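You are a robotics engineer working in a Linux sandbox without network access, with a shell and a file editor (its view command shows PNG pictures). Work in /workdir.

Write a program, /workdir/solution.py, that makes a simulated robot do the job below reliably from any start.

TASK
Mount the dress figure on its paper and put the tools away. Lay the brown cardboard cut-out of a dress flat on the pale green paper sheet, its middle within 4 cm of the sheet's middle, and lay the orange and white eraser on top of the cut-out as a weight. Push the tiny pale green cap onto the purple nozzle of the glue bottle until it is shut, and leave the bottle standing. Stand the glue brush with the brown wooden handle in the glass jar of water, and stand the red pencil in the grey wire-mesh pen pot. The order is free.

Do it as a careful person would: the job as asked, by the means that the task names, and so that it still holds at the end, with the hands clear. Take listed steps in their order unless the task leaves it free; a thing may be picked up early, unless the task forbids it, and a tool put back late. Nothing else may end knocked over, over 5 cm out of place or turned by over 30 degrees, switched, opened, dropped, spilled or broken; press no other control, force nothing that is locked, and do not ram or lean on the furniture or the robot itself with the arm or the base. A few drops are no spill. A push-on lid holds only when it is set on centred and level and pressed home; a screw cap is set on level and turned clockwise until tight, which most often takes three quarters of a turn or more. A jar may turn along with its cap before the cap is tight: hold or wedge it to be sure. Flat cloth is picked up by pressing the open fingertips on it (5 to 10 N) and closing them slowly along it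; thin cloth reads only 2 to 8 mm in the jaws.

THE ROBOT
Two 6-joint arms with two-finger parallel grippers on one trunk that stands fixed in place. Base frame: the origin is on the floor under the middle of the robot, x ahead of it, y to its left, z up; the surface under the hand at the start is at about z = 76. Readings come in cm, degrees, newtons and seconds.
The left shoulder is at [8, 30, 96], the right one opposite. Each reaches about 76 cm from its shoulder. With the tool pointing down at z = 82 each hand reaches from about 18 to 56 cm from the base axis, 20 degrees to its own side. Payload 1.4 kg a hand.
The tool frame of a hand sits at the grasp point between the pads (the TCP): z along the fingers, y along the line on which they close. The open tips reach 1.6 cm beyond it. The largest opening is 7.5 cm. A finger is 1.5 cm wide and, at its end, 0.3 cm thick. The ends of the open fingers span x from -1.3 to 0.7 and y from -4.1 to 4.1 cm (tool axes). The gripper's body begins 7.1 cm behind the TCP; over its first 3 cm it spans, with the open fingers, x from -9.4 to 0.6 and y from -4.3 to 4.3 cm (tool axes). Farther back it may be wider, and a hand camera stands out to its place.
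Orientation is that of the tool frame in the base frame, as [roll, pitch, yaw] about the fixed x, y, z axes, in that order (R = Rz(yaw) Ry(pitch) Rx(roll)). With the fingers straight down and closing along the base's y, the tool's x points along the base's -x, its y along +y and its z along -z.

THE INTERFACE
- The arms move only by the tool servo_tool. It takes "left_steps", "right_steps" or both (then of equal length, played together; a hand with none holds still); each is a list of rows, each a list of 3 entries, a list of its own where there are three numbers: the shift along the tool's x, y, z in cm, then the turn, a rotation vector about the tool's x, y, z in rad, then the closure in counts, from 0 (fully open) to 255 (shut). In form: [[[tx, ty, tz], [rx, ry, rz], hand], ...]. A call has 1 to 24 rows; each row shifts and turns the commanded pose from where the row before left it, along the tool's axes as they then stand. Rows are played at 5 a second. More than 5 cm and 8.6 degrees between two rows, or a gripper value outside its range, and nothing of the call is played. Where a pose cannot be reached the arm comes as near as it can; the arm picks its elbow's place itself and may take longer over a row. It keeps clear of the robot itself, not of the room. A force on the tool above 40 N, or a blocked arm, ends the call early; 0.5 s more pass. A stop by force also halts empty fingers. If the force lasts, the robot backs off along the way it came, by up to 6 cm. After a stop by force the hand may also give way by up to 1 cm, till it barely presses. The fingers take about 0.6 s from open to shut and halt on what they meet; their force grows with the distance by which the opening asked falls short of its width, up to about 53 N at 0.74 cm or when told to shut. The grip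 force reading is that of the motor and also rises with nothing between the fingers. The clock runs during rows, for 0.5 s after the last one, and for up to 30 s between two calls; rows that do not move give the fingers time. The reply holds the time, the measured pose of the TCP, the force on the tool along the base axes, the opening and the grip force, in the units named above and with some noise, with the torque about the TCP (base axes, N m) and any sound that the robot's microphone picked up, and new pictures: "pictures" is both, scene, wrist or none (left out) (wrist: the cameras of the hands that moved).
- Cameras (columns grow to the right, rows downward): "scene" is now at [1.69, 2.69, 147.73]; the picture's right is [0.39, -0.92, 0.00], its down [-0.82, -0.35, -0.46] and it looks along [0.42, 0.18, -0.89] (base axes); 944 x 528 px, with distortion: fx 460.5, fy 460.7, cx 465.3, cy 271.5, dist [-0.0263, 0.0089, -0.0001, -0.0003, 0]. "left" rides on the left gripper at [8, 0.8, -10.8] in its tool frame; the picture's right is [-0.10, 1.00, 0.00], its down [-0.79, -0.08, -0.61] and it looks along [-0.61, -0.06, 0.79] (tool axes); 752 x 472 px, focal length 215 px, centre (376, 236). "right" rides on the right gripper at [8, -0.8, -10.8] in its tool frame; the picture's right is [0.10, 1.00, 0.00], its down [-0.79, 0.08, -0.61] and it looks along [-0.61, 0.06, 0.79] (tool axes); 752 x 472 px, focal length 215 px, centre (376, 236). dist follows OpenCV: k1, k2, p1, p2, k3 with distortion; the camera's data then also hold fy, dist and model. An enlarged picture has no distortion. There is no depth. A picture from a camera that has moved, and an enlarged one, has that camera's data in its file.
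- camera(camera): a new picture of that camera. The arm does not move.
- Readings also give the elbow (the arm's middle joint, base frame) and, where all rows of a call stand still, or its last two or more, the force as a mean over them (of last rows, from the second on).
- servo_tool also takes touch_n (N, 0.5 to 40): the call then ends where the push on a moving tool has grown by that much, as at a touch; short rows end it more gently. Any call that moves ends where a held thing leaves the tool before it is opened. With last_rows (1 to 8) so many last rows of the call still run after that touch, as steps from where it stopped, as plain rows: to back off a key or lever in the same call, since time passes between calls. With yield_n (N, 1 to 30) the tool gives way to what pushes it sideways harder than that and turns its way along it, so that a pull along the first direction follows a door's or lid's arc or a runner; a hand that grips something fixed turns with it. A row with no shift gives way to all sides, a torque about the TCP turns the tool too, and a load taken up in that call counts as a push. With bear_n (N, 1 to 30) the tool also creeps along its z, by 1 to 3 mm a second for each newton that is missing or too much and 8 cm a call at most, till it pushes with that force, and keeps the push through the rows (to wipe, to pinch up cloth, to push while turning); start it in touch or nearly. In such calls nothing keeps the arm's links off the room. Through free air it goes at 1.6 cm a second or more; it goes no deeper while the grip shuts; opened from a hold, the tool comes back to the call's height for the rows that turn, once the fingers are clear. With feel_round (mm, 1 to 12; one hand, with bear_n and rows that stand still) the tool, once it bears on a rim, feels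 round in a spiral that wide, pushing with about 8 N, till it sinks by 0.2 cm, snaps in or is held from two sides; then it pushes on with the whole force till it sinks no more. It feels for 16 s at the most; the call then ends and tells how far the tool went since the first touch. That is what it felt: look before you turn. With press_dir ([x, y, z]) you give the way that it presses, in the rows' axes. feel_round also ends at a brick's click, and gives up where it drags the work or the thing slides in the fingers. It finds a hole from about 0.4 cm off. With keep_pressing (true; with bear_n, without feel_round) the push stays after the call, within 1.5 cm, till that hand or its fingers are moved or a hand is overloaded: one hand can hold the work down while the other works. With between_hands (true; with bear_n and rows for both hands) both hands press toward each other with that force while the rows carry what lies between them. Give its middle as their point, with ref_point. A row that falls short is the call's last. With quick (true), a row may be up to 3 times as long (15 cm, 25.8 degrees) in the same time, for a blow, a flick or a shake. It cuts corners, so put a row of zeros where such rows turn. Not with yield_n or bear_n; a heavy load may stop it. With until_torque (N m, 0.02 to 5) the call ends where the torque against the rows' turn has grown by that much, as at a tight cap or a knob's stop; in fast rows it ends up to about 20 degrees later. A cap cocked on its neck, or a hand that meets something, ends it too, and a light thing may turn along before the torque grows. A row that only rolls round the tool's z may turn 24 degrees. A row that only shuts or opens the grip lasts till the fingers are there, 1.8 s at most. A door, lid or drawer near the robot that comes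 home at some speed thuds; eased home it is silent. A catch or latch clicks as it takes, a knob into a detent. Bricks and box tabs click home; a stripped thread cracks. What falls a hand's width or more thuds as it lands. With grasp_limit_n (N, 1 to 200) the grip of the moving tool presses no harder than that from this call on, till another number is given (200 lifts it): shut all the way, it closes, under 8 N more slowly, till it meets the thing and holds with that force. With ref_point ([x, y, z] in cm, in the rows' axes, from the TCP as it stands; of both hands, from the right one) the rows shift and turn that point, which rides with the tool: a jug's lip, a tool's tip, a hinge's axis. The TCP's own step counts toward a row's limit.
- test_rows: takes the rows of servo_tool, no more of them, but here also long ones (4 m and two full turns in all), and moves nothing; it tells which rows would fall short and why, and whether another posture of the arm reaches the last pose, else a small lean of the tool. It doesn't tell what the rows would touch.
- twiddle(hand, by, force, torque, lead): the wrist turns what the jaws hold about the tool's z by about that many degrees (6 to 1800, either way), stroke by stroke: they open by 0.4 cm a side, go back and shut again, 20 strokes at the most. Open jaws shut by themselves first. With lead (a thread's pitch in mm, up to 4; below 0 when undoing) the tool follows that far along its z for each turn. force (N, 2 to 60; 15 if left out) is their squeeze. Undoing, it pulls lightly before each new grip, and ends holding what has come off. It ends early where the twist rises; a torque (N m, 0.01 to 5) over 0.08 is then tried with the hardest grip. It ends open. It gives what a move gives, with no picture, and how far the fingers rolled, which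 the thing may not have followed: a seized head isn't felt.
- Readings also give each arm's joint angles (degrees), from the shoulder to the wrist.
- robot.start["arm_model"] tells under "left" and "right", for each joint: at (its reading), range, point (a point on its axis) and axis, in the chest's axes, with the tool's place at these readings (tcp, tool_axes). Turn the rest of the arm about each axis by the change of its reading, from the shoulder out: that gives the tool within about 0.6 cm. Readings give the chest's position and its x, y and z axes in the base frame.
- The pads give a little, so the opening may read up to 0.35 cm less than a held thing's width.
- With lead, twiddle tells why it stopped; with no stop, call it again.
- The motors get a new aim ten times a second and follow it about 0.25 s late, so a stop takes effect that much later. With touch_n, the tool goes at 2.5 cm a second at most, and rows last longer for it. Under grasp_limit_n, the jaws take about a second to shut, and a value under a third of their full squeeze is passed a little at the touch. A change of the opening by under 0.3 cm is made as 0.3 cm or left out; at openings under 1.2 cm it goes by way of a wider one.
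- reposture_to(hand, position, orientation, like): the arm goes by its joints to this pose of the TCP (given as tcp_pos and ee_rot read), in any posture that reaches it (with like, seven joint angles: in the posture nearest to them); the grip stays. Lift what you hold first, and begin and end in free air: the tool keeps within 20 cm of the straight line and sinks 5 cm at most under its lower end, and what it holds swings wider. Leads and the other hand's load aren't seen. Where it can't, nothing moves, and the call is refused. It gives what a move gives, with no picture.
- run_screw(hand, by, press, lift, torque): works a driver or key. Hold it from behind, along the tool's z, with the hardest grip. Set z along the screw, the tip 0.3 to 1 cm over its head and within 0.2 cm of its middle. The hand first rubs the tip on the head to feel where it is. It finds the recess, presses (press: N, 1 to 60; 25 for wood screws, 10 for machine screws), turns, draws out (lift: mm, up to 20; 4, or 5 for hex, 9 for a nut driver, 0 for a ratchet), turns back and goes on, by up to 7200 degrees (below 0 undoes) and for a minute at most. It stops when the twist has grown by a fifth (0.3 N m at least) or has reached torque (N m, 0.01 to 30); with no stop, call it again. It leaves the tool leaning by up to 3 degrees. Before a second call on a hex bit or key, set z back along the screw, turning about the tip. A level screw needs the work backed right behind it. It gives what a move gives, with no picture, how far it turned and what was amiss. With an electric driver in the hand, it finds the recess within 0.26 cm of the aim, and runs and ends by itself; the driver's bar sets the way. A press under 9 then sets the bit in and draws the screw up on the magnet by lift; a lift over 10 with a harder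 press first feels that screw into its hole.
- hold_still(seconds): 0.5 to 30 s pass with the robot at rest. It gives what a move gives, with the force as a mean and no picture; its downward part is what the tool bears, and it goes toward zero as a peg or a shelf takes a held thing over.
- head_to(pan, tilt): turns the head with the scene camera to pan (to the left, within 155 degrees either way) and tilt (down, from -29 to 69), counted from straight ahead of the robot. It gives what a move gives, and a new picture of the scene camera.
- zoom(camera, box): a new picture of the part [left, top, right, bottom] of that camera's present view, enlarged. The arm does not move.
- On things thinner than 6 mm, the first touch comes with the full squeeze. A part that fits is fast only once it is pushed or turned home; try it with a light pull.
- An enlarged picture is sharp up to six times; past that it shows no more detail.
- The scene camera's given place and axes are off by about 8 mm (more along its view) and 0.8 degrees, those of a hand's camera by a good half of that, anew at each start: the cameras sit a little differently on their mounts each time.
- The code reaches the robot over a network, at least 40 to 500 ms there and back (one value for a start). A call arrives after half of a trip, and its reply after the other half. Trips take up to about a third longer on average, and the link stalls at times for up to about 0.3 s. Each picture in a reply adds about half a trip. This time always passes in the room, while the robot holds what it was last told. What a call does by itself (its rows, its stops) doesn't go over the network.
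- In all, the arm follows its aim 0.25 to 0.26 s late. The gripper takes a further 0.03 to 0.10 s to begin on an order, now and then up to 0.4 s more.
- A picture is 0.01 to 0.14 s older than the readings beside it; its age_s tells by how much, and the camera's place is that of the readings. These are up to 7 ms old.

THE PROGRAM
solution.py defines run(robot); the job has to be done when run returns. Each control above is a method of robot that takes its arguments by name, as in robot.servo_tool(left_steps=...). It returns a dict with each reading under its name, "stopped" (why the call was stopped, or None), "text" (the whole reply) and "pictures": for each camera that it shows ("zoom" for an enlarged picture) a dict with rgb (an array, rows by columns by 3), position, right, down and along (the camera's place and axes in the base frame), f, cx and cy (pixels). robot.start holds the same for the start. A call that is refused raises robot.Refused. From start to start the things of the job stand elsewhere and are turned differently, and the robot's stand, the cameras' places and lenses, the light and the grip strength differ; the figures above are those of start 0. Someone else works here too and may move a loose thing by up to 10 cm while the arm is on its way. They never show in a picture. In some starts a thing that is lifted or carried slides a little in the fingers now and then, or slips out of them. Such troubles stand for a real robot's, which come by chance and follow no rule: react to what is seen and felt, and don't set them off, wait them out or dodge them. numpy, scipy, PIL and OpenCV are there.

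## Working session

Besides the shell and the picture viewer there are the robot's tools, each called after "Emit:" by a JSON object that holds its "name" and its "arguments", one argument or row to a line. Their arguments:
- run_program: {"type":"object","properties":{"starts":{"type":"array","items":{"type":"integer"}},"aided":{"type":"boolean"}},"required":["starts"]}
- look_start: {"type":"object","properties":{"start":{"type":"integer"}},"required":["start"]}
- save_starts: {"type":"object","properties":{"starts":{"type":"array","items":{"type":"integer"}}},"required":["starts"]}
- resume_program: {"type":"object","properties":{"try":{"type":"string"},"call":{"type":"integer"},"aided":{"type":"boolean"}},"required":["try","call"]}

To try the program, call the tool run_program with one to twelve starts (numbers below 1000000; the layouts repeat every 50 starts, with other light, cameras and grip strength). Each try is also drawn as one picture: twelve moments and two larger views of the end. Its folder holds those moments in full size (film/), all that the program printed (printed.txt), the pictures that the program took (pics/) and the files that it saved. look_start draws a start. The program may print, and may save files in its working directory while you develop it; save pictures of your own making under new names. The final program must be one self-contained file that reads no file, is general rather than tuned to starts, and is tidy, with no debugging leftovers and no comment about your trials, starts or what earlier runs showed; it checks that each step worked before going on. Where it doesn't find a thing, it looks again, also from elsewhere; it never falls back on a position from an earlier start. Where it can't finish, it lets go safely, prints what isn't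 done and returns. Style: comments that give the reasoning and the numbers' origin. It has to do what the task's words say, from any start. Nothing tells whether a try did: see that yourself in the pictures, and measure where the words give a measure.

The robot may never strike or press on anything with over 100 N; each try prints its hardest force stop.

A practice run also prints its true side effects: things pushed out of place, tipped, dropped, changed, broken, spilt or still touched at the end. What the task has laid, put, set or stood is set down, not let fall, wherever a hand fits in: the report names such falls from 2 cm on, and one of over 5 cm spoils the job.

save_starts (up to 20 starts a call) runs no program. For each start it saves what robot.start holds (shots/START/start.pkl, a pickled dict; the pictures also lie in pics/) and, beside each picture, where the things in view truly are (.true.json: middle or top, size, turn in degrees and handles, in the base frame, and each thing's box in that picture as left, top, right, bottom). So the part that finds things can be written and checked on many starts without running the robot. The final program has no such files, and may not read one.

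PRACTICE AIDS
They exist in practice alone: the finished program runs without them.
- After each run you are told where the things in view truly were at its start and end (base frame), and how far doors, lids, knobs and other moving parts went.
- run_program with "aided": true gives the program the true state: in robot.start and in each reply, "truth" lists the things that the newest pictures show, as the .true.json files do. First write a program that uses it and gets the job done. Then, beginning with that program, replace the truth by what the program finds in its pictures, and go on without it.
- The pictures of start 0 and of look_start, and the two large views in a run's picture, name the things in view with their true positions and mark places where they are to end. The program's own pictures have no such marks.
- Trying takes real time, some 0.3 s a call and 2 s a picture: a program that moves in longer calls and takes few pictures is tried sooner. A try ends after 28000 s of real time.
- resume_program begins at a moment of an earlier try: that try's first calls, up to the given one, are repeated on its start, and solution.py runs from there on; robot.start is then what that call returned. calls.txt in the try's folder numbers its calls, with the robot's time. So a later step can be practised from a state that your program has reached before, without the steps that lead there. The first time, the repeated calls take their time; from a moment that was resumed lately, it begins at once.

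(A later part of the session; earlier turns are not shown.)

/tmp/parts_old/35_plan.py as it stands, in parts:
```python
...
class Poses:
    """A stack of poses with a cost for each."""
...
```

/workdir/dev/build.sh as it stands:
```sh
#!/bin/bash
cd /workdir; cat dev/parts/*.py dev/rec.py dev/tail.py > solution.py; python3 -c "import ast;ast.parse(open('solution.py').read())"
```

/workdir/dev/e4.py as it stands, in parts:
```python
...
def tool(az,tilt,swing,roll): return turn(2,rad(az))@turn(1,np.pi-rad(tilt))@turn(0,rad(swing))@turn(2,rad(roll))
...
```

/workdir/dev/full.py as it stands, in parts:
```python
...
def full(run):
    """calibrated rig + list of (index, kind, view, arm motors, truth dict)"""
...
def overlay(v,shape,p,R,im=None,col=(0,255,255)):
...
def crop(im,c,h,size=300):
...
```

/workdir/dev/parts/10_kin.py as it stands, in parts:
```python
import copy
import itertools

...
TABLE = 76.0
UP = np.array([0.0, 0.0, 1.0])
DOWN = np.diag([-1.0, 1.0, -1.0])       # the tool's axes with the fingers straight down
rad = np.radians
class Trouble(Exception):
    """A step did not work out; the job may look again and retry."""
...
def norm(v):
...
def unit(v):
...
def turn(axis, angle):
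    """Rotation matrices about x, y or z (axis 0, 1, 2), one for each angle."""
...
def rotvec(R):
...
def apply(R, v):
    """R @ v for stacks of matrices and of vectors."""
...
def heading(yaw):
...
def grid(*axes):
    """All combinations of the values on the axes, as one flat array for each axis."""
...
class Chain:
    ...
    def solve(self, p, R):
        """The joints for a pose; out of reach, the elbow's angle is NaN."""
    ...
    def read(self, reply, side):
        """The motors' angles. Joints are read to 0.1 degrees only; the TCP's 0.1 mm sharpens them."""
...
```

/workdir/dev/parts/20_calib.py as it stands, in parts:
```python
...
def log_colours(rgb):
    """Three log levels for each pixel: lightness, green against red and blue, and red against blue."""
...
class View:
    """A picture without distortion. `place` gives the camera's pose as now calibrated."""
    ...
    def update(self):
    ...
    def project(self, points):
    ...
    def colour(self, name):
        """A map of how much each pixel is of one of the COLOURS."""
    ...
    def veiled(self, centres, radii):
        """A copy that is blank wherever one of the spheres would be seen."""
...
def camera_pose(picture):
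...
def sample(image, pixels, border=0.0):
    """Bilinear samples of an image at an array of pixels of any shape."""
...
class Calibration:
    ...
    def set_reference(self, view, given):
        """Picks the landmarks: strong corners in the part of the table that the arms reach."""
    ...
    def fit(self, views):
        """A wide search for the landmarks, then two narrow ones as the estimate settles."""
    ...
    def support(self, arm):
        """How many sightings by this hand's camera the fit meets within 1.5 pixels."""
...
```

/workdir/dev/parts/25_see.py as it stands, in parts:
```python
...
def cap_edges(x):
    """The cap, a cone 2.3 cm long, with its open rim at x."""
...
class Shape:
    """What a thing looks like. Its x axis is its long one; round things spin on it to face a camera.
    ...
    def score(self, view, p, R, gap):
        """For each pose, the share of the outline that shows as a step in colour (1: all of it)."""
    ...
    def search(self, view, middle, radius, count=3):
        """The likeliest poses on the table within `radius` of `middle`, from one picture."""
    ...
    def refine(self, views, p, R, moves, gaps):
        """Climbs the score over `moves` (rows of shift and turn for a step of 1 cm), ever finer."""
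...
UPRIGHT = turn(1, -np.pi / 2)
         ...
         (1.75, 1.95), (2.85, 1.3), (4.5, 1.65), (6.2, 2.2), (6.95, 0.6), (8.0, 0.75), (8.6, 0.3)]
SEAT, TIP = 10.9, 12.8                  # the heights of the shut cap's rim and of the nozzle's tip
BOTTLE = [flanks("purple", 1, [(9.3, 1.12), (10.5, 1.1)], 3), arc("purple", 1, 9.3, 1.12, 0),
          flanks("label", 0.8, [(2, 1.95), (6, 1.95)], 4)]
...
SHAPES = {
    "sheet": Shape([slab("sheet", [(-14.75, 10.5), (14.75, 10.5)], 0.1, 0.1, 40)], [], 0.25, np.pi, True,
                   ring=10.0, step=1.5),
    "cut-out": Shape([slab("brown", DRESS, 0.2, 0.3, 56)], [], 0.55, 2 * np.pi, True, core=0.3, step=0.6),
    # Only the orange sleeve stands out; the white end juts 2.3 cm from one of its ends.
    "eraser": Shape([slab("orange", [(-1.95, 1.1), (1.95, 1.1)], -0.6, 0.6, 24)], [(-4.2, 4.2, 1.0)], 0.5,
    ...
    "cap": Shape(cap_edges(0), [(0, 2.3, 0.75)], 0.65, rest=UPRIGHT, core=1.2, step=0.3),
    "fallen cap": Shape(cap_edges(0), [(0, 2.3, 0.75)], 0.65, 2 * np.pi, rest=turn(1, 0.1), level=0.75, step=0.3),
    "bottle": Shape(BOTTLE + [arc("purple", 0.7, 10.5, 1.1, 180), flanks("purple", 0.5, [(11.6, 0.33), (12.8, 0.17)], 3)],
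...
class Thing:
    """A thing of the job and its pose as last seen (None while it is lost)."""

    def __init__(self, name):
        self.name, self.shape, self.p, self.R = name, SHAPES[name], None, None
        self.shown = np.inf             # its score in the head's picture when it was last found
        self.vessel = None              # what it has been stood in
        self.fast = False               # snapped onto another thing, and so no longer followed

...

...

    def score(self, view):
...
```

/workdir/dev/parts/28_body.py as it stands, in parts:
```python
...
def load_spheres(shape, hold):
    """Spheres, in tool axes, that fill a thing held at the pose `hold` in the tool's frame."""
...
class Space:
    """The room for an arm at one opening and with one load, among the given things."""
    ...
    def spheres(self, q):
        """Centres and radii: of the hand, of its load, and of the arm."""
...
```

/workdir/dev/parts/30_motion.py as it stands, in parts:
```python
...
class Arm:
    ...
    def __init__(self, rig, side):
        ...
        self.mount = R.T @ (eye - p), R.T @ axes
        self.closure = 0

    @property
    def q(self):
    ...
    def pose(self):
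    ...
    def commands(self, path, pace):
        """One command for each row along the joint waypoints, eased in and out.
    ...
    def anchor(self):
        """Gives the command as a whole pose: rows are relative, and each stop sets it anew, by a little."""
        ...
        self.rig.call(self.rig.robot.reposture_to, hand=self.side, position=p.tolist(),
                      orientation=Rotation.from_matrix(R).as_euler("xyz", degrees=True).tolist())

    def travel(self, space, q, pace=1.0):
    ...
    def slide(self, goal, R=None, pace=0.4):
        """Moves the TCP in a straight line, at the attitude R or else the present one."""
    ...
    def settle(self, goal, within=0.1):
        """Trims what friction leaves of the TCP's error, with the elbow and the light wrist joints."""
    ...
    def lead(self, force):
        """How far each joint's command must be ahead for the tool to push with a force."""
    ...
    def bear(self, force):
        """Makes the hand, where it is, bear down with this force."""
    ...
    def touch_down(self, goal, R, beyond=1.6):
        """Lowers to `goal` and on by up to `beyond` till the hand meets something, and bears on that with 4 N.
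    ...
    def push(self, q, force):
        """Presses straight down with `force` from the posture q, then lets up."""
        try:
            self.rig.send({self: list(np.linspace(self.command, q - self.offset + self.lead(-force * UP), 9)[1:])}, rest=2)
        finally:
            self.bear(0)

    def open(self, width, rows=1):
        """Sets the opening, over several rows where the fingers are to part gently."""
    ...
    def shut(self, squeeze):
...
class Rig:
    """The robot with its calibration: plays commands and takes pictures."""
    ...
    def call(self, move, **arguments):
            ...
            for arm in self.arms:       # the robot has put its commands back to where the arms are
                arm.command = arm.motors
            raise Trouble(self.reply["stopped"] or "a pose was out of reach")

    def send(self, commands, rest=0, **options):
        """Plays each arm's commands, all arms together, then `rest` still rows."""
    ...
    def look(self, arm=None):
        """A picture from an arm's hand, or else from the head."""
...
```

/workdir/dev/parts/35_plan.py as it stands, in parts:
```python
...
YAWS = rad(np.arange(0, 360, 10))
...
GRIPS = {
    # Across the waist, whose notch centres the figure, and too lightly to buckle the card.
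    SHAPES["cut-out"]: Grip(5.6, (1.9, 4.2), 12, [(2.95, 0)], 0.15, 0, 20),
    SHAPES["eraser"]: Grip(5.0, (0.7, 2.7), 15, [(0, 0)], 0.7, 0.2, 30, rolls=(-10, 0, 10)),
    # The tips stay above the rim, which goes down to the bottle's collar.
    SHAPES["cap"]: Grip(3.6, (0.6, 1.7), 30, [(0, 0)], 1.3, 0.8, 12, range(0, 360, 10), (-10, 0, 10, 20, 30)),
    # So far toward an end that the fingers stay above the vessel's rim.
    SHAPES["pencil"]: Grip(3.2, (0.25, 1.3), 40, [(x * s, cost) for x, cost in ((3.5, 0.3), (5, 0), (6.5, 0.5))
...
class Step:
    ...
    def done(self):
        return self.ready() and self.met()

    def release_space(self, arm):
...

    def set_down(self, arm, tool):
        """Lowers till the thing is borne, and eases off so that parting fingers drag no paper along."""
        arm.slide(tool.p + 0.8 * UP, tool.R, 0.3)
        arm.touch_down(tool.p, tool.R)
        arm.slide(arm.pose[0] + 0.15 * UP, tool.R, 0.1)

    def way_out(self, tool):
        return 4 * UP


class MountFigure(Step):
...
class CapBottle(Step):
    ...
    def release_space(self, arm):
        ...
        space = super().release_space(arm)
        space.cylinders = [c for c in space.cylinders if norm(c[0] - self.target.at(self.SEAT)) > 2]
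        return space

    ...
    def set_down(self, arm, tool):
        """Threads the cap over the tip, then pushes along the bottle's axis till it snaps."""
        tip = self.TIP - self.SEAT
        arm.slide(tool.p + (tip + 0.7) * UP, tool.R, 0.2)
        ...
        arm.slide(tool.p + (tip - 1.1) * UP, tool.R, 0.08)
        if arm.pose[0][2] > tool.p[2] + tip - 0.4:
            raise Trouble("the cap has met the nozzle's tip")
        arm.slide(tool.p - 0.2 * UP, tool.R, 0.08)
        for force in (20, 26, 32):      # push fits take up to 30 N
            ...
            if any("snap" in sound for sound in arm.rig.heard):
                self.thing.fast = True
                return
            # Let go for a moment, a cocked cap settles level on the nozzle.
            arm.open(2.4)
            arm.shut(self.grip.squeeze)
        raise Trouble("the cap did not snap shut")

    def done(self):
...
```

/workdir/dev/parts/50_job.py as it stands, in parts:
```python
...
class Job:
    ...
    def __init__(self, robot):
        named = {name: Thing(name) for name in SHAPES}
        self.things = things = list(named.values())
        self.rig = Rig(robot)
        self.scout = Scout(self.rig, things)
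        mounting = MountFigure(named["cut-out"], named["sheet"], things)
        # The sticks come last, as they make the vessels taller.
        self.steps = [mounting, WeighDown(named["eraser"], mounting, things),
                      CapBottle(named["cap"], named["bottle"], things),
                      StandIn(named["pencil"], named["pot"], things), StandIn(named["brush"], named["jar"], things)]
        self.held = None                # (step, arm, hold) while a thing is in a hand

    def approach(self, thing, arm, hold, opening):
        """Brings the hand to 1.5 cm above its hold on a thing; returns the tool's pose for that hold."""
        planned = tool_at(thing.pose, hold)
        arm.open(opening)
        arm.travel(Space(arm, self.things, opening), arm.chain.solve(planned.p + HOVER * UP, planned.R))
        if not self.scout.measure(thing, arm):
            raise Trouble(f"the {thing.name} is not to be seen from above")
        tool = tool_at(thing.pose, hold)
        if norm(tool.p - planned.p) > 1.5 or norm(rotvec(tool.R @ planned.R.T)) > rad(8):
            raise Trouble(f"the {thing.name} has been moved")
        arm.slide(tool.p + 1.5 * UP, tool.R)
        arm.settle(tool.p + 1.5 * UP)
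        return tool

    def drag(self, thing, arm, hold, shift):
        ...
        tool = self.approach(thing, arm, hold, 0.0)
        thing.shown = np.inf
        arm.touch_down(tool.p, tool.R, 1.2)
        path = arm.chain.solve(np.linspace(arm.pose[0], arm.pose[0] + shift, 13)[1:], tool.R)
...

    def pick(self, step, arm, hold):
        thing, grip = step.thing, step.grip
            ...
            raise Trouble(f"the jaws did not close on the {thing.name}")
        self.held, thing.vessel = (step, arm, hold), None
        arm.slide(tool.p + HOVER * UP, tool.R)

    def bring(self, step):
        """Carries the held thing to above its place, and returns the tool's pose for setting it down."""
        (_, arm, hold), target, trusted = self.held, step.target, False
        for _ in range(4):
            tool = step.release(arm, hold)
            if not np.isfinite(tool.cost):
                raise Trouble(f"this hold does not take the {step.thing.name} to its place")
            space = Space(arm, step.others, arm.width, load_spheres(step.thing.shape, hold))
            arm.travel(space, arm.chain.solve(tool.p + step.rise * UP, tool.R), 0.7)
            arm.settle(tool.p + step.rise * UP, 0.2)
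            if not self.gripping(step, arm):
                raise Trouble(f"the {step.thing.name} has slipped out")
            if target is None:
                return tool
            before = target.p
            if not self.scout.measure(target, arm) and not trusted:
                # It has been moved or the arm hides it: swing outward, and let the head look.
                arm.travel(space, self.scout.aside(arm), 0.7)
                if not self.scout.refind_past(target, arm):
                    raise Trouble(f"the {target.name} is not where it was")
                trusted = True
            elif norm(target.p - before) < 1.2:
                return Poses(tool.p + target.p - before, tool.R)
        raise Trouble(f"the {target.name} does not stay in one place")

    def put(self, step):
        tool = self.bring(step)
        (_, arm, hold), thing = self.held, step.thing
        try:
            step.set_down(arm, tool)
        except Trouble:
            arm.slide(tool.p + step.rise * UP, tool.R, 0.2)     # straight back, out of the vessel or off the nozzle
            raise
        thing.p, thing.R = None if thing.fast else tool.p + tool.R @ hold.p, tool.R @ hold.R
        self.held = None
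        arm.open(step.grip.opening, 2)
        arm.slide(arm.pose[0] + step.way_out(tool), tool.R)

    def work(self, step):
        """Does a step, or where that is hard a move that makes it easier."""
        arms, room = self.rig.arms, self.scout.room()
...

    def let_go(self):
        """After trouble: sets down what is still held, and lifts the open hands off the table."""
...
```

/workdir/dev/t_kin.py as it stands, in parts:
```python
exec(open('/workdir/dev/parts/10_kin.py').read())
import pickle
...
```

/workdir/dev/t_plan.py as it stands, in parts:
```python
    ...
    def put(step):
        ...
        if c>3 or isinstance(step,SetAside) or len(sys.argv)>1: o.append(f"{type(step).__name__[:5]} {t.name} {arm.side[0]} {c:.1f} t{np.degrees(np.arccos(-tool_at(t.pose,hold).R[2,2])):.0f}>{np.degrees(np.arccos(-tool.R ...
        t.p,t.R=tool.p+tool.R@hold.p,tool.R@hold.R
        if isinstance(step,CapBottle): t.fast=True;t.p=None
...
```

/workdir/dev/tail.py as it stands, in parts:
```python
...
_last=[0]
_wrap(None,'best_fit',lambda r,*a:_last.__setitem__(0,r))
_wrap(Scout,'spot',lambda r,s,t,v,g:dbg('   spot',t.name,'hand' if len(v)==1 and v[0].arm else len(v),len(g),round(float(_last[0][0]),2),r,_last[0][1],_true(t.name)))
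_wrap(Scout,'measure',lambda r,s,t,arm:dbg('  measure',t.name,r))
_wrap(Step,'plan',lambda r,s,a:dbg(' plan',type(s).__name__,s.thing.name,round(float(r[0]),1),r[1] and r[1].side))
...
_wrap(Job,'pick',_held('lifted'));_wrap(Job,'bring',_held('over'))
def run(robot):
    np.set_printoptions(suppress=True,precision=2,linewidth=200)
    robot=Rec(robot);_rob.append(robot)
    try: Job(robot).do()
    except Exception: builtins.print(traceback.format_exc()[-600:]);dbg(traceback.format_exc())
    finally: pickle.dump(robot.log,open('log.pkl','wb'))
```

```bash
cd /workdir; cat > /tmp/t1.py <<'E'
exec(open('/workdir/dev/full.py').read())
L=pickle.load(open('/tmp/L.pkl','rb'))
def mk(d):
    v=View.__new__(View);v.__dict__.update(d);v.levels=log_colours(v.rgb);v.maps={};return v
ims=[]
for run,items in L.items():
    print(run,[(i,k) for i,k,d,T in items])
    for grp in ([x for x in items if x[0]<20],[x for x in items if x[0]>=20 and x[1][0]!='z']):
        V=[mk(d) for i,k,d,T in grp];t=[x[3]['glue bottle cap'] for x in grp if 'glue bottle cap' in x[3]][-1]
        print(' true',t['centre'],t.get('tilt'))
        for nm in ('cap','fallen cap','bottle','shut bottle'):
            sh=SHAPES[nm];t0=time.time();g=[(p,R,sh.slides) for v in V for p,R in sh.search(v,np.array([40,0.]),62)]
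            s,p,R=best_fit(sh,V,g)
            if p is not None: print(f"   {nm} {len(g)} {s:.2f} fine {np.sort([sh.score(v,p,R,.15)[0] for v in V])[::-1][:3].round(2)} {(p+1.1*R[:,0]).round(1)} yaw{np.degrees(np.arctan2(R[1,0],R[0,0])):.0f} {time.time()-t0:.1f}s")
    for i,k,d,T in items:
        if i in(268,282) and run.endswith('150'):
            v=mk(d);sh=SHAPES['fallen cap'];s,p,R=best_fit(sh,[v],[(p,R,sh.slides) for p,R in sh.search(v,np.array([46.9,7.9]),3)])
            ims.append(crop(overlay(v,sh,p,R),v.project(p+R[:,0]),150,400))
cv2.imwrite('/tmp/a.png',np.hstack(ims))
E
python3 /tmp/t1.py
```

```text
016_start150 [(3, 'left'), (4, 'right'), (6, 'left'), (7, 'right'), (10, 'left'), (11, 'right'), (13, 'left'), (14, 'right'), (16, 'left'), (17, 'right'), (19, 'scene'), (238, 'scene'), (241, 'left'), (242, 'right'), (244, 'left'), (245, 'right'), (248, 'left'), (249, 'right'), (251, 'left'), (252, 'right'), (254, 'left'), (255, 'right'), (260, 'left'), (261, 'zleft'), (264, 'scene'), (267, 'left'), (268, 'zleft'), (270, 'scene'), (274, 'left'), (275, 'zleft'), (278, 'scene'), (281, 'left'), (282, 'zleft'), (284, 'scene'), (288, 'left'), (289, 'zleft')]
 true [38.0, 15.0, 77.1] 0
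   cap 33 0.91 fine [0.82 0.78 0.68] [37.7 14.9 77.1] yaw0 0.6s
   fallen cap 33 0.86 fine [0.8  0.73 0.53] [37.6 15.1 76.6] yaw-79 6.4s
   bottle 28 0.65 fine [0.73 0.29 0.28] [47.9 11.6 77.1] yaw0 0.5s
   shut bottle 18 0.32 fine [0.31 0.26 0.07] [47.8 13.5 77.1] yaw0 1.3s
 true [46.9, 7.9, 76.6] 95
   cap 60 0.89 fine [0.7  0.7  0.62] [46.6  7.4 77.1] yaw0 1.3s
   fallen cap 60 0.95 fine [0.9 0.9 0.8] [46.5  7.4 76.6] yaw-50 11.6s
   bottle 49 0.76 fine [0.63 0.63 0.61] [48.2 11.8 77.1] yaw0 1.1s
   shut bottle 31 0.36 fine [0.3  0.26 0.25] [48.  11.8 77.1] yaw0 2.6s
016_start180 [(3, 'left'), (4, 'right'), (6, 'left'), (7, 'right'), (10, 'left'), (11, 'right'), (13, 'left'), (14, 'right'), (16, 'left'), (17, 'right'), (19, 'scene'), (141, 'scene'), (144, 'left'), (145, 'right'), (147, 'left'), (148, 'right'), (151, 'left'), (152, 'right'), (154, 'left'), (155, 'right'), (157, 'left'), (158, 'right')]
 true [38.0, 10.0, 77.1] 0
   cap 33 0.93 fine [0.87 0.82 0.77] [37.2 10.  77.1] yaw0 0.6s
   fallen cap 33 0.85 fine [0.82 0.72 0.49] [37.1 10.3 76.6] yaw-76 6.6s
   bottle 26 0.78 fine [0.65 0.35 0.28] [55.3  8.3 77.1] yaw0 0.5s
   shut bottle 17 0.39 fine [0.31 0.31 0.23] [55.8  8.4 77.1] yaw0 1.2s
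 true [66.8, -9.6, 76.6] 95
   cap 33 0.63 fine [0.49 0.45 0.36] [ 65.3 -10.   77.1] yaw0 0.6s
   fallen cap 33 0.83 fine [0.71 0.69 0.61] [66.2 -9.7 76.6] yaw21 6.2s
   bottle 27 0.72 fine [0.48 0.43 0.4 ] [55.5  8.5 77.1] yaw0 0.5s
   shut bottle 19 0.39 fine [0.32 0.28 0.22] [55.7  8.4 77.1] yaw0 1.3s
016_start153 [(3, 'left'), (4, 'right'), (6, 'left'), (7, 'right'), (10, 'left'), (11, 'right'), (13, 'left'), (14, 'right'), (16, 'left'), (17, 'right'), (19, 'scene'), (193, 'scene'), (196, 'left'), (197, 'right'), (199, 'left'), (200, 'right'), (203, 'left'), (204, 'right'), (206, 'left'), (207, 'right'), (209, 'left'), (210, 'right')]
 true [28.0, 5.0, 77.1] 0
   cap 33 0.87 fine [0.77 0.7  0.65] [27.7  4.6 77.1] yaw0 0.6s
   fallen cap 33 0.78 fine [0.66 0.62 0.47] [27.6  4.4 76.6] yaw-112 5.7s
   bottle 25 0.73 fine [0.45 0.41 0.4 ] [25.3 10.3 77.1] yaw0 0.4s
   shut bottle 15 0.30 fine [0.25 0.2  0.18] [25.   9.8 77.1] yaw0 1.1s
 true [25.7, 10.6, 88.0] 0
   cap 33 0.54 fine [0.41 0.38 0.3 ] [72.4 17.  77.1] yaw0 0.5s
   fallen cap 33 0.72 fine [0.6  0.59 0.54] [73.9 21.2 76.6] yaw87 5.0s
   bottle 25 0.38 fine [0.39 0.29 0.04] [25.4 10.4 77.1] yaw0 0.5s
   shut bottle 13 0.57 fine [0.5  0.4  0.31] [25.5 10.1 77.1] yaw0 1.2s
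```

View /tmp/a.png

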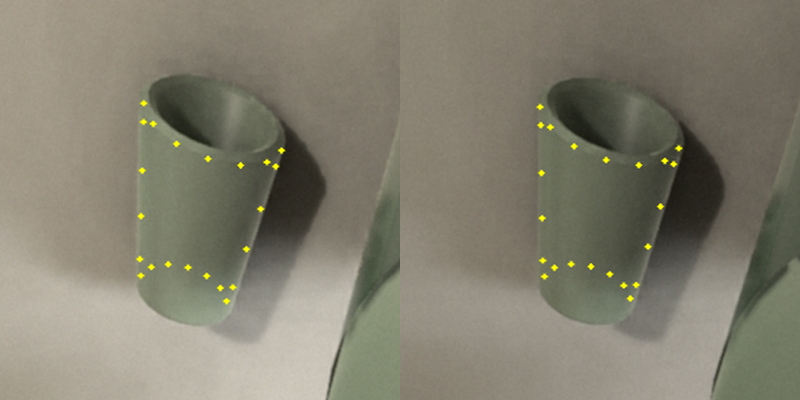

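```bash
cd /workdir; python3 - <<'E'
import re
def sub(f,a,b,n=1):
    s=open('dev/parts/'+f).read();assert s.count(a)>=1,(f,a);open('dev/parts/'+f,'w').write(s.replace(a,b) if n==0 else s.replace(a,b,n))
# ---- shapes / things
sub('25_see.py','''"fallen cap": Shape(cap_edges(0), [(0, 2.3, 0.75)], 0.65,''','''"fallen cap": Shape(cap_edges(0), [(0, 2.3, 0.75)], 0.76,''')
sub('25_see.py','''    """A thing of the job and its pose as last seen (None while it is lost)."""

    def __init__(self, name):
        self.name, self.shape, self.p, self.R = name, SHAPES[name], None, None
        self.shown = np.inf             # its score in the head's picture when it was last found
        self.vessel = None              # what it has been stood in
''','''    """A thing of the job, the shapes that it may take, and its shape and pose as last seen (None: lost)."""

    def __init__(self, *names):
        self.name, self.shapes = names[0], [SHAPES[name] for name in names]
        self.shape, self.p, self.R = self.shapes[0], None, None
        self.shown = np.inf             # its score in the head's picture when it was last found
        self.laid = False               # set down by a hand since it was last gripped, and not let fall
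        self.vessel = None              # what it has been stood in
''')
# ---- motion
sub('30_motion.py','''        self.closure = 0

''','''        self.closure, self.anchored = 0, False

''')
sub('30_motion.py','''                      orientation=Rotation.from_matrix(R).as_euler("xyz", degrees=True).tolist())
''','''                      orientation=Rotation.from_matrix(R).as_euler("xyz", degrees=True).tolist(),
                      like=list(self.rig.reply[self.side + "_joint angles"]))
        self.anchored = True
''')
sub('30_motion.py','''                arm.command = arm.motors
''','''                arm.command, arm.anchored = arm.motors, False
''')
# ---- plan
sub('35_plan.py','''Grip(5.6, (1.9, 4.2), 12, [(2.95, 0)], 0.15, 0, 20),''','''Grip(5.0, (1.9, 4.2), 16, [(2.95, 0)], 0.15, 0, 14, tilts=(-10, 0, 10)),''')
sub('35_plan.py','''    # Across the waist, whose notch centres the figure, and too lightly to buckle the card.
''','''    # Across the waist, whose notch centres the figure, and too lightly to buckle the card.
    # Tilted any further, the tips would hold the card's thin edge with their corners only.
''')
sub('35_plan.py','''    # So far toward an end''','''    # Leaning over its top, so that the hand is above it once it is upright again.
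    SHAPES["fallen cap"]: Grip(3.6, (0.6, 1.7), 30, [(1.4, 0)], 0.62, 0, 90, tilts=(-20, 0, 20, 30, 40, 48)),
    # So far toward an end''')
sub('35_plan.py','''        return self.ready() and self.met()
''','''        return self.ready() and self.thing.laid and self.met()
''')
sub('35_plan.py','''    SEAT, TIP = 10.9, 12.8              # the heights of the shut cap's rim and of the nozzle's tip
''','')
sub('35_plan.py','self.SEAT','SEAT',0);sub('35_plan.py','self.TIP','TIP',0)
sub('35_plan.py','''                self.thing.fast = True
                return
            # Let go for a moment, a cocked cap settles level on the nozzle.
            arm.open(2.4)
            arm.shut(self.grip.squeeze)
        raise Trouble("the cap did not snap shut")
''','''                self.thing.fast, self.target.shape = True, SHAPES["shut bottle"]
                self.target.shapes, self.target.shown = [self.target.shape], np.inf
                return True
        return False
''')
sub('35_plan.py','''        if arm.pose[0][2] > tool.p[2] + tip - 0.4:
            raise Trouble("the cap has met the nozzle's tip")
''','''        if arm.pose[0][2] > tool.p[2] + tip - 0.4:      # the rim has met the tip
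            return False
''')
sub('35_plan.py','''        """Lowers till the thing is borne, and eases off so that parting fingers drag no paper along."""
        arm.slide(tool.p + 0.8 * UP, tool.R, 0.3)
        arm.touch_down(tool.p, tool.R)
        arm.slide(arm.pose[0] + 0.15 * UP, tool.R, 0.1)
''','''        """Lowers till the thing is borne, and eases off so that parting fingers drag no paper along.

        Tells if the thing has come down to its place.
        """
        arm.slide(tool.p + 0.8 * UP, tool.R, 0.3)
        arm.touch_down(tool.p, tool.R)
        arm.slide(arm.pose[0] + 0.15 * UP, tool.R, 0.1)
        return True
''')
sub('35_plan.py','''    def set_down(self, arm, tool):
        super().set_down(arm, tool)
        self.thing.vessel = self.target

''','''    def set_down(self, arm, tool):
        """Goes in slowly, and no further if the end meets the rim: the soft arm then lags behind."""
        arm.slide(tool.p + (self.depth - 2.5) * UP, tool.R, 0.15)
        return arm.pose[0][2] < tool.p[2] + self.depth - 1.8 and super().set_down(arm, tool)

''')
E
cat > dev/parts/40_scout.py <<'E'


# ---------------------------------------------------------------- keeping track of the things

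def best_fit(shape, views, guesses):
    """Fits each guess (p, R, moves) to the three views that show it best.

    Returns the winner's scores, with a loose and with a close outline, and its pose.
    """
    fits = []
    for p, R, moves in guesses:
        clear = sorted(views, key=lambda view: -shape.score(view, p, R, shape.step)[0])[:3]
        p, R = shape.refine(clear, p, R, moves, [shape.step])
        fits.append((np.mean([shape.score(view, p, R, shape.step) for view in clear]), p, R, clear, moves))
    loose, p, R, clear, moves = max(fits, key=lambda fit: fit[0])
    p, R = shape.refine(clear, p, R, moves, [shape.step / 2, shape.step / 4])
    return loose, np.mean([shape.score(view, p, R, shape.step / 2) for view in clear]), p, R


def leanings(stick, views):
    """Guesses for a stick in its vessel: one end on the bottom, the shaft within the rim."""
    shape, (_, depth, radius) = stick.shape, stick.vessel.shape.bulk[0]
    inner = radius - 0.8
    yaw, back, side, out = grid(YAWS, np.array([-0.5, 0.1, 0.5, 1]) * inner, [-1.5, 0, 1.5], [0, inner / 2, inner])
    foot = apply(turn(2, yaw), np.column_stack([-back, side, np.full(len(yaw), 0.5)]))
    down = unit(foot - out[:, None] * heading(yaw) - depth * UP)
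    across = unit(np.cross(UP, down))
    p, R = stick.vessel.p + foot - shape.bulk[0][1] * down, np.stack([down, across, np.cross(down, across)], -1)
    scores = sum(shape.score(view, p, R, shape.step) for view in views)
    return [(p[k], R[k], np.diag([0.3, 0.3, 0, 0.03, 0.03, 0])[[0, 1, 3, 4]]) for k in np.argsort(-scores)[:3]]


class Scout:
    """Looks for the things, and looks again before and after they are handled."""

    # Postures of the right arm, in degrees; the left one mirrors them. Those of the sweep show
    # the table from many sides and turn each joint widely, which the calibration needs.
    RAISED, PARKED = rad([0, 24, 78, 76, 0, 0]), rad([-75, 18, 81, 81, 0, 0])
    SWEEP = rad([[35, 5, 100, 62, 40, 30], [-15, 8, 108, 80, -35, 50], [32, -5, 112, 64, 20, -85],
                 [5, 25, 85, 25, -30, -40], [-5, 50, 30, 80, 5, -70]])
    AREA = np.array([40.0, 0.0]), 62.0      # a circle round all that the arms reach
    MOVED = 13.0                            # a loose thing may be moved by 10 cm

    def __init__(self, rig, things):
        self.rig, self.things = rig, things
        self.scene, self.sweeps = None, 0

    def posture(self, arm, q):
        return q * ([-1, 1, 1, 1, -1, -1] if arm.side == "left" else 1) + arm.offset

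    def park(self):
        """Swings the empty arms out to their sides, clear of each other and of the head's view."""
        for arm in self.rig.arms:
            q = self.posture(arm, self.PARKED)
            if np.abs(arm.q - q).max() > rad(5):
                arm.travel(Space(arm, self.things, arm.width), q)
            if not arm.anchored:
                arm.anchor()

    def sweep(self):
        """Pictures from both hands, taken from farther out each time; it ends with the arms parked."""
        rig, views = self.rig, []

        def go(q):
            rig.send({arm: arm.commands(self.posture(arm, q), 1.0) for arm in rig.arms}, rest=1)

        outward = rad([-12, 0, 0, 0, 0, 0]) * (self.sweeps % 3)
        self.sweeps += 1
        go(self.RAISED)
        for q in self.SWEEP:
            go(q + outward)
            views += [rig.look(arm) for arm in rig.arms]
        go(self.PARKED)
        return views

    def calibrate(self):
        """Fits arms and cameras to each other, and returns the pictures that it took for that."""
        rig, views = self.rig, []
        for _ in range(3):
            views += self.sweep()
            picture = rig.robot.head_to(pan=0, tilt=58)["pictures"]["scene"]
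            scene = rig.view(picture)
            rig.calibration.set_reference(scene, camera_pose(picture))
            rig.calibration.fit(views)
            if min(rig.calibration.support(arm) for arm in rig.arms) >= 30:     # twice the unknowns of an arm
                self.scene = scene
                return views
        raise Trouble("the cameras' pictures do not agree")

    def review(self):
        """Brings all poses up to date: by the head where that will do, else with the hands' cameras too."""
        views = self.calibrate() if self.scene is None else []
        self.park()
        if not views:
            self.scene = self.rig.look()
        for thing in self.things:
            if thing.p is not None and thing.score(self.scene) < thing.shown - 0.12:
                # From one side, a stick that leans looks like one that lies.
                if not self.spot(thing, [self.scene], [] if thing.vessel else [self.scene], thing.p, self.MOVED):
                    thing.p = None
        for _ in range(2):
            lost = [thing for thing in self.things if thing.p is None and not thing.fast]
            if lost:
                views = [self.scene] + (views or self.sweep())
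                for thing in lost:
                    any(self.spot(thing, views, sources, *self.AREA) for sources in (views[:1], views[1:]))
                views = []
        for thing in self.things:
            if thing.p is not None:
                thing.shown = thing.score(self.scene)

    def guesses(self, thing, shape, views, sources, middle, radius):
        """Likely poses: the last one, or those in its vessel, and what the sources show where nothing else stands."""
        standing = [other for other in self.things
                    if other is not thing and other.p is not None and other.shape.rest is UPRIGHT]
        found = [(p, R, shape.slides) for view in sources for p, R in shape.search(view, middle, radius)
                 if shape.flat or all(norm(p - other.p) > other.shape.reach for other in standing)]
        if thing.vessel:
            return found + (leanings(thing, views) if thing.vessel.p is not None else [])
        return found + ([(thing.p, thing.R, shape.slides)] if thing.p is not None and shape is thing.shape else [])

    def spot(self, thing, views, *search):
        """Takes over the best fit that is a clear sighting; less will do where the thing is expected."""
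        fits = []
        for shape in thing.shapes:
            guesses = self.guesses(thing, shape, views, *search)
            if guesses:
                loose, close, p, R = best_fit(shape, views, guesses)
                expected = abs(R[2, 0]) > 0.7 if thing.vessel else thing.p is not None and norm(p - thing.p) < 1.2
                if loose >= shape.sure * (0.65 if expected else 1.0):
                    # One picture hardly tells an upright cap from a fallen one, so the last shape has a lead.
                    fits.append((close + 0.05 * (shape is thing.shape), shape, p, R))
        if fits:
            _, thing.shape, thing.p, thing.R = max(fits, key=lambda fit: fit[0])
        return bool(fits)

    def past(self, arm, view):
        """A picture of the head's without the part that the arm covers now."""
        centres, radii = Space(arm, [], arm.width).spheres(arm.q)
        return view.veiled(centres, radii + 1.0)

    def aside(self, arm):
        """The arm's posture turned outward by 35 degrees, which bares to the head what is under the hand."""
        return arm.q + rad([35 if arm.side == "left" else -35, -8, 0, 0, 0, 0])

    def refind(self, thing, arm):
        """Looks round a thing's last place with the head, past the arm; tells if it is seen."""
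        view, thing.shown = self.past(arm, self.rig.look()), np.inf
        return self.spot(thing, [view], [view], thing.p, self.MOVED)

    def remains(self, thing, arm):
        """How much of the outline that the head saw of a thing it sees still; NaN if the arm hides too much."""
        before, now = (thing.score(self.past(arm, view)) for view in (self.scene, self.rig.look()))
        return now / before if before > 0.15 else np.nan

    def measure(self, thing, arm):
        """With the hand above a thing: measures it anew, or at least makes sure that it has stayed.

        A hand's camera sees too little of the sheet, and takes shadows for glass or mesh.
        """
        if thing.shape.edges[0].colour not in ("sheet", "grey"):
            view, middle = self.rig.look(arm), thing.p
            if thing.shape.reach < 3:
                view = self.rig.zoom(view, thing.p + thing.shape.cores[0], 4)
            if self.spot(thing, [view], [view] if thing.shape.reach < 3 else [], middle, 2.5):
                return True
        return self.remains(thing, arm) > 0.7

    def slid(self, thing, arm, hold):
        """The new hold if a stick has pivoted between the pads or slid along itself, else None.

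        The hand's camera lies in the plane of both motions, so the head has to help.
        """
        views = self.rig.look(arm), self.past(arm, self.rig.look())
        pivot, shift = grid(rad(np.arange(-45, 46, 1.5)), np.arange(-4, 4.1, 0.5))
        axis, pads = hold.R[:, 0], 0.8 * UP
        holds = Poses(pads + apply(turn(1, pivot), hold.p - pads + np.outer(shift, axis)), turn(1, pivot) @ hold.R)
        p, R = arm.pose
        scores = sum(thing.shape.score(view, p + apply(R, holds.p), R @ holds.R, 0.4) for view in views)
        near = norm(holds.p + 9 * holds.R[..., 0] - hold.p - 9 * axis) < 1.0
        return holds[scores.argmax()] if scores.max() > scores[near].max() + 0.12 else None

    def room(self):
        """A function that tells how far points are from anything but bare table, in the head's last picture."""
        x, y = np.meshgrid(np.arange(0, 100, 0.5), np.arange(-80, 80, 0.5))
        bare = sample(self.scene.colour("bare"), self.scene.project(np.stack([x, y, 0 * x + TABLE], -1))) > 0.5
        distance = np.float32(0.5 * ndimage.distance_transform_edt(bare))
        return lambda points: sample(distance, 2 * (points[..., :2] + [0, 80]))
E
```

```text
(no output)
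```

```bash
cd /workdir; python3 - <<'E'
def sub(f,a,b,n=1):
    s=open('dev/parts/'+f).read();assert s.count(a)>=1,(f,a);open('dev/parts/'+f,'w').write(s.replace(a,b) if n==0 else s.replace(a,b,n))
sub('40_scout.py','''        view, thing.shown = self.past(arm, self.rig.look()), np.inf
        return self.spot(thing, [view], [view], thing.p, self.MOVED)
''','''        self.scene, thing.shown = self.past(arm, self.rig.look()), np.inf
        return self.spot(thing, [self.scene], [self.scene], thing.p, self.MOVED)
''')
sub('30_motion.py','''        """Presses straight down with `force` from the posture q, then lets up."""
        try:
            self.rig.send({self: list(np.linspace(self.command, q - self.offset + self.lead(-force * UP), 9)[1:])}, rest=2)
        finally:
            self.bear(0)
''','''        """Presses straight down with `force` from the posture q, or till the robot stops it, then lets up."""
        with contextlib.suppress(Trouble):
            self.rig.send({self: list(np.linspace(self.command, q - self.offset + self.lead(-force * UP), 9)[1:])}, rest=2)
        self.bear(0)
''')
sub('10_kin.py','import copy\n','import contextlib\nimport copy\n')
s=open('dev/parts/50_job.py').read()
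a=s.index('    def bring(self, step):');b=s.index('    def let_go(self):')
s=s[:a]+'''    def bring(self, step):
        """Carries the held thing to above its place, and returns the tool's pose for setting it down."""
        thing, target, trusted = step.thing, step.target, False
        for _ in range(6):
            _, arm, hold = self.held
            tool = step.release(arm, hold)
            if not np.isfinite(tool.cost):
                raise Trouble(f"this hold does not take the {thing.name} to its place")
            arm.travel(self.carrying(), arm.chain.solve(tool.p + step.rise * UP, tool.R), 0.7)
            arm.settle(tool.p + step.rise * UP, 0.2)
            if not self.gripping(step, arm):
                raise Trouble(f"the {thing.name} has slipped out")
            changed = not thing.shape.flat and thing.shape.reach > 3 and self.scout.slid(thing, arm, hold)
            if changed:
                self.held = step, arm, changed
                continue
            if target is None:
                return tool
            before = target.p
            if not self.scout.measure(target, arm) and not trusted:
                # It has been moved or the arm hides it: swing outward, and let the head look.
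                arm.travel(self.carrying(), self.scout.aside(arm), 0.7)
                if not self.scout.refind(target, arm):
                    raise Trouble(f"the {target.name} is not where it was")
                trusted = norm(target.p - before) < 1.2
            elif norm(target.p - before) < 1.2:
                return Poses(tool.p + target.p - before, tool.R)
        raise Trouble(f"the {thing.name} or its place keeps shifting")

    def put(self, step):
        """Sets the held thing down; it is let go only if it has come down well, and its target is still there."""
        thing, target = step.thing, step.target
        for attempt in range(3):
            tool = self.bring(step)
            _, arm, hold = self.held
            with contextlib.suppress(Trouble):
                if step.set_down(arm, tool) and not (
                        attempt == 0 and target and not thing.fast and self.scout.remains(target, arm) < 0.45):
                    break
            arm.slide(tool.p + step.rise * UP, tool.R, 0.2)     # straight back, out of the vessel or off the nozzle
        else:
            raise Trouble(f"the {thing.name} does not go into its place")
        thing.p, thing.R = None if thing.fast else tool.p + tool.R @ hold.p, tool.R @ hold.R
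        thing.laid, thing.vessel = True, target if isinstance(step, StandIn) else None
        self.held = None
        arm.open(step.grip.opening, 2)
        arm.slide(arm.pose[0] + step.way_out(tool), tool.R)

    def work(self, step):
        """Does a step, or where that is hard a move that makes it easier."""
        arms, room = self.rig.arms, self.scout.room()
        if step is self.mounting and self.weighing.thing.p is not None and self.weighing.met():
            step = SetAside(self.weighing, arms, room)          # the figure is to be laid anew, under its weight
        if step.thing.shape.flat and min(step.grasp_costs(arm).min() for arm in arms) > self.EASY:
            cost, *drag = plan_drag(step, arms, room)
            if cost < step.plan(arms)[0]:
                return self.drag(step.thing, *drag)
        cost, arm, hold = step.plan(arms)
        if cost > self.EASY and step.target:
            relay = SetAside(step, arms, room)
            other, *grasp = relay.plan(arms)
            if other < min(cost - 2, 20):
                step, (arm, hold) = relay, grasp
        if arm is None:
            raise Trouble(f"no arm can take the {step.thing.name} to its place")
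        self.pick(step, arm, hold)
        self.put(step)

'''+s[b:]
s=s.replace('''        named = {name: Thing(name) for name in SHAPES}
        self.things = things = list(named.values())
        self.rig = Rig(robot)
        self.scout = Scout(self.rig, things)
        mounting = MountFigure(named["cut-out"], named["sheet"], things)
        # The sticks come last, as they make the vessels taller.
        self.steps = [mounting, WeighDown(named["eraser"], mounting, things),
                      CapBottle(named["cap"], named["bottle"], things),
                      StandIn(named["pencil"], named["pot"], things), StandIn(named["brush"], named["jar"], things)]
''','''        # The standing things are sought first, so that no part of theirs is taken for a small thing.
        self.things = things = [Thing(name) for name in ("bottle", "pot", "jar", "sheet", "cut-out", "eraser",
                                                         "pencil", "brush")] + [Thing("cap", "fallen cap")]
        bottle, pot, jar, sheet, figure, eraser, pencil, brush, cap = things
        self.rig = Rig(robot)
        self.scout = Scout(self.rig, things)
        self.mounting = MountFigure(figure, sheet, things)
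        self.weighing = WeighDown(eraser, self.mounting, things)
        # The sticks come last, as they make the vessels taller.
        self.steps = [self.mounting, self.weighing, CapBottle(cap, bottle, things),
                      StandIn(pencil, pot, things), StandIn(brush, jar, things)]
''')
s=s.replace('''        planned = tool_at(thing.pose, hold)
''','''        planned, shape = tool_at(thing.pose, hold), thing.shape
''').replace('''        if not self.scout.measure(thing, arm):
            raise Trouble(f"the {thing.name} is not to be seen from above")
        tool = tool_at(thing.pose, hold)
        if norm(tool.p - planned.p) > 1.5 or norm(rotvec(tool.R @ planned.R.T)) > rad(8):
            raise Trouble(f"the {thing.name} has been moved")
''','''        if not self.scout.measure(thing, arm):
            thing.shown = np.inf
            raise Trouble(f"the {thing.name} is not to be seen from above")
        tool = tool_at(thing.pose, hold)
        if thing.shape is not shape or norm(tool.p - planned.p) > 1.5 or norm(rotvec(tool.R @ planned.R.T)) > rad(15):
            raise Trouble(f"the {thing.name} lies otherwise than planned for")
''').replace('''        thing.shown = np.inf
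        if grip.touches:''','''        thing.shown, thing.laid, thing.vessel = np.inf, False, None
        if grip.touches:''').replace('''        self.held, thing.vessel = (step, arm, hold), None
''','''        self.held = step, arm, hold
''').replace('''    def pick(self, step, arm, hold):''','''    def carrying(self):
        step, arm, hold = self.held
        return Space(arm, step.others, arm.width, load_spheres(step.thing.shape, hold))

    def pick(self, step, arm, hold):''')
s+='''

def run(robot):
    Job(robot).do()
'''
open('dev/parts/50_job.py','w').write(s)
s=open('dev/tail.py').read()
s=s.replace('''_wrap(None,'best_fit',lambda r,*a:_last.__setitem__(0,r))
_wrap(Scout,'spot',lambda r,s,t,v,g:dbg('   spot',t.name,'hand' if len(v)==1 and v[0].arm else len(v),len(g),round(float(_last[0][0]),2),r,_last[0][1],_true(t.name)))
''','''_wrap(None,'best_fit',lambda r,*a:_last.append(f'{r[0]:.2f}/{r[1]:.2f} {r[2]}'))
def _spot(r,s,t,v,*a):
    dbg('   spot',t.name+'*'*(t.shape is not t.shapes[0]),'hand' if len(v)==1 and v[0].arm else len(v),r,*_last[1:],_true(t.name));del _last[1:]
_wrap(Scout,'spot',_spot)
_wrap(Scout,'remains',lambda r,s,t,arm:dbg('   remains',t.name,round(float(r),2)))
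_wrap(Scout,'slid',lambda r,s,t,arm,h:r and dbg('  SLID',t.name,r.p-h.p,np.degrees(rotvec(r.R@h.R.T))))
for _c in (CapBottle,StandIn): _wrap(_c,'set_down',lambda r,s,arm,tool:r or dbg('  NOT DOWN',s.thing.name,arm.pose[0]-tool.p))
''')
open('dev/tail.py','w').write(s)
E
dev/build.sh; sed -i 's/t.p,t.R=tool.p+tool.R@hold.p,tool.R@hold.R/t.p,t.R=tool.p+tool.R@hold.p,tool.R@hold.R;t.laid=True/' dev/t_plan.py; timeout 550 python3 dev/t_plan.py 2>&1 | tail -30
```

```text
0 DRAG cut-out [-8. -5.] | DRAG eraser [-0. -9.] | DRAG eraser [-8. -3.] 5s
3 SetAs brush l 1.8 t20>20 2s
4 DRAG eraser [-6. -6.] | Stand brush l 3.5 t20>52 2s
5 SetAs pencil l 0.4 t10>10 4s
6 DRAG eraser [-7. -6.] 2s
7 DRAG eraser [-3. -9.] 2s
8 DRAG cut-out [-7. -5.] | DRAG eraser [-9. -1.] 4s
10 Stand brush l 3.5 t20>61 1s
11 Weigh eraser r 3.6 t41>41 1s
14 DRAG cut-out [-7. -6.] 2s
15 Weigh eraser l 4.5 t41>41 | SetAs brush l 0.5 t0>0 4s
16 SetAs brush l 2.7 t20>20 2s
18 DRAG eraser [-5. -7.] | SetAs brush l 0.3 t0>0 3s
19 DRAG eraser [-9. -1.] | DRAG eraser [-9. -1.] 3s
22 DRAG eraser [-9. -3.] 2s
23 SetAs pencil l 0.4 t10>10 4s
27 Mount cut-out r 6.0 t10>10 | Weigh eraser r 5.9 t22>22 | SetAs brush l 0.3 t0>0 5s
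28 Weigh eraser r 4.3 t22>22 1s
29 Mount cut-out r 7.4 t10>10 | NONE eraser | undone eraser 4s
30 CapBo cap l 6.3 t30>30 | SetAs brush l 0.4 t10>10 8s
33 DRAG cut-out [-5. -7.] | DRAG eraser [-2. -9.] 3s
34 DRAG eraser [-9. -1.] | DRAG eraser [-9. -1.] | Stand pencil l 3.1 t10>82 3s
38 DRAG cut-out [-2. -9.] | DRAG eraser [-8. -3.] | DRAG eraser [-8. -3.] 5s
42 DRAG cut-out [-6. -7.] | DRAG eraser [-8. -4.] | DRAG eraser [-8. -4.] 5s
43 DRAG eraser [-9. -3.] 2s
44 DRAG eraser [-8. -4.] 2s
45 DRAG eraser [-3. -8.] 2s
46 CapBo cap l 6.3 t30>30 6s
48 Weigh eraser r 3.8 t22>22 | SetAs pencil l 0.6 t10>10 4s
49 Weigh eraser r 3.1 t41>41 1s
```

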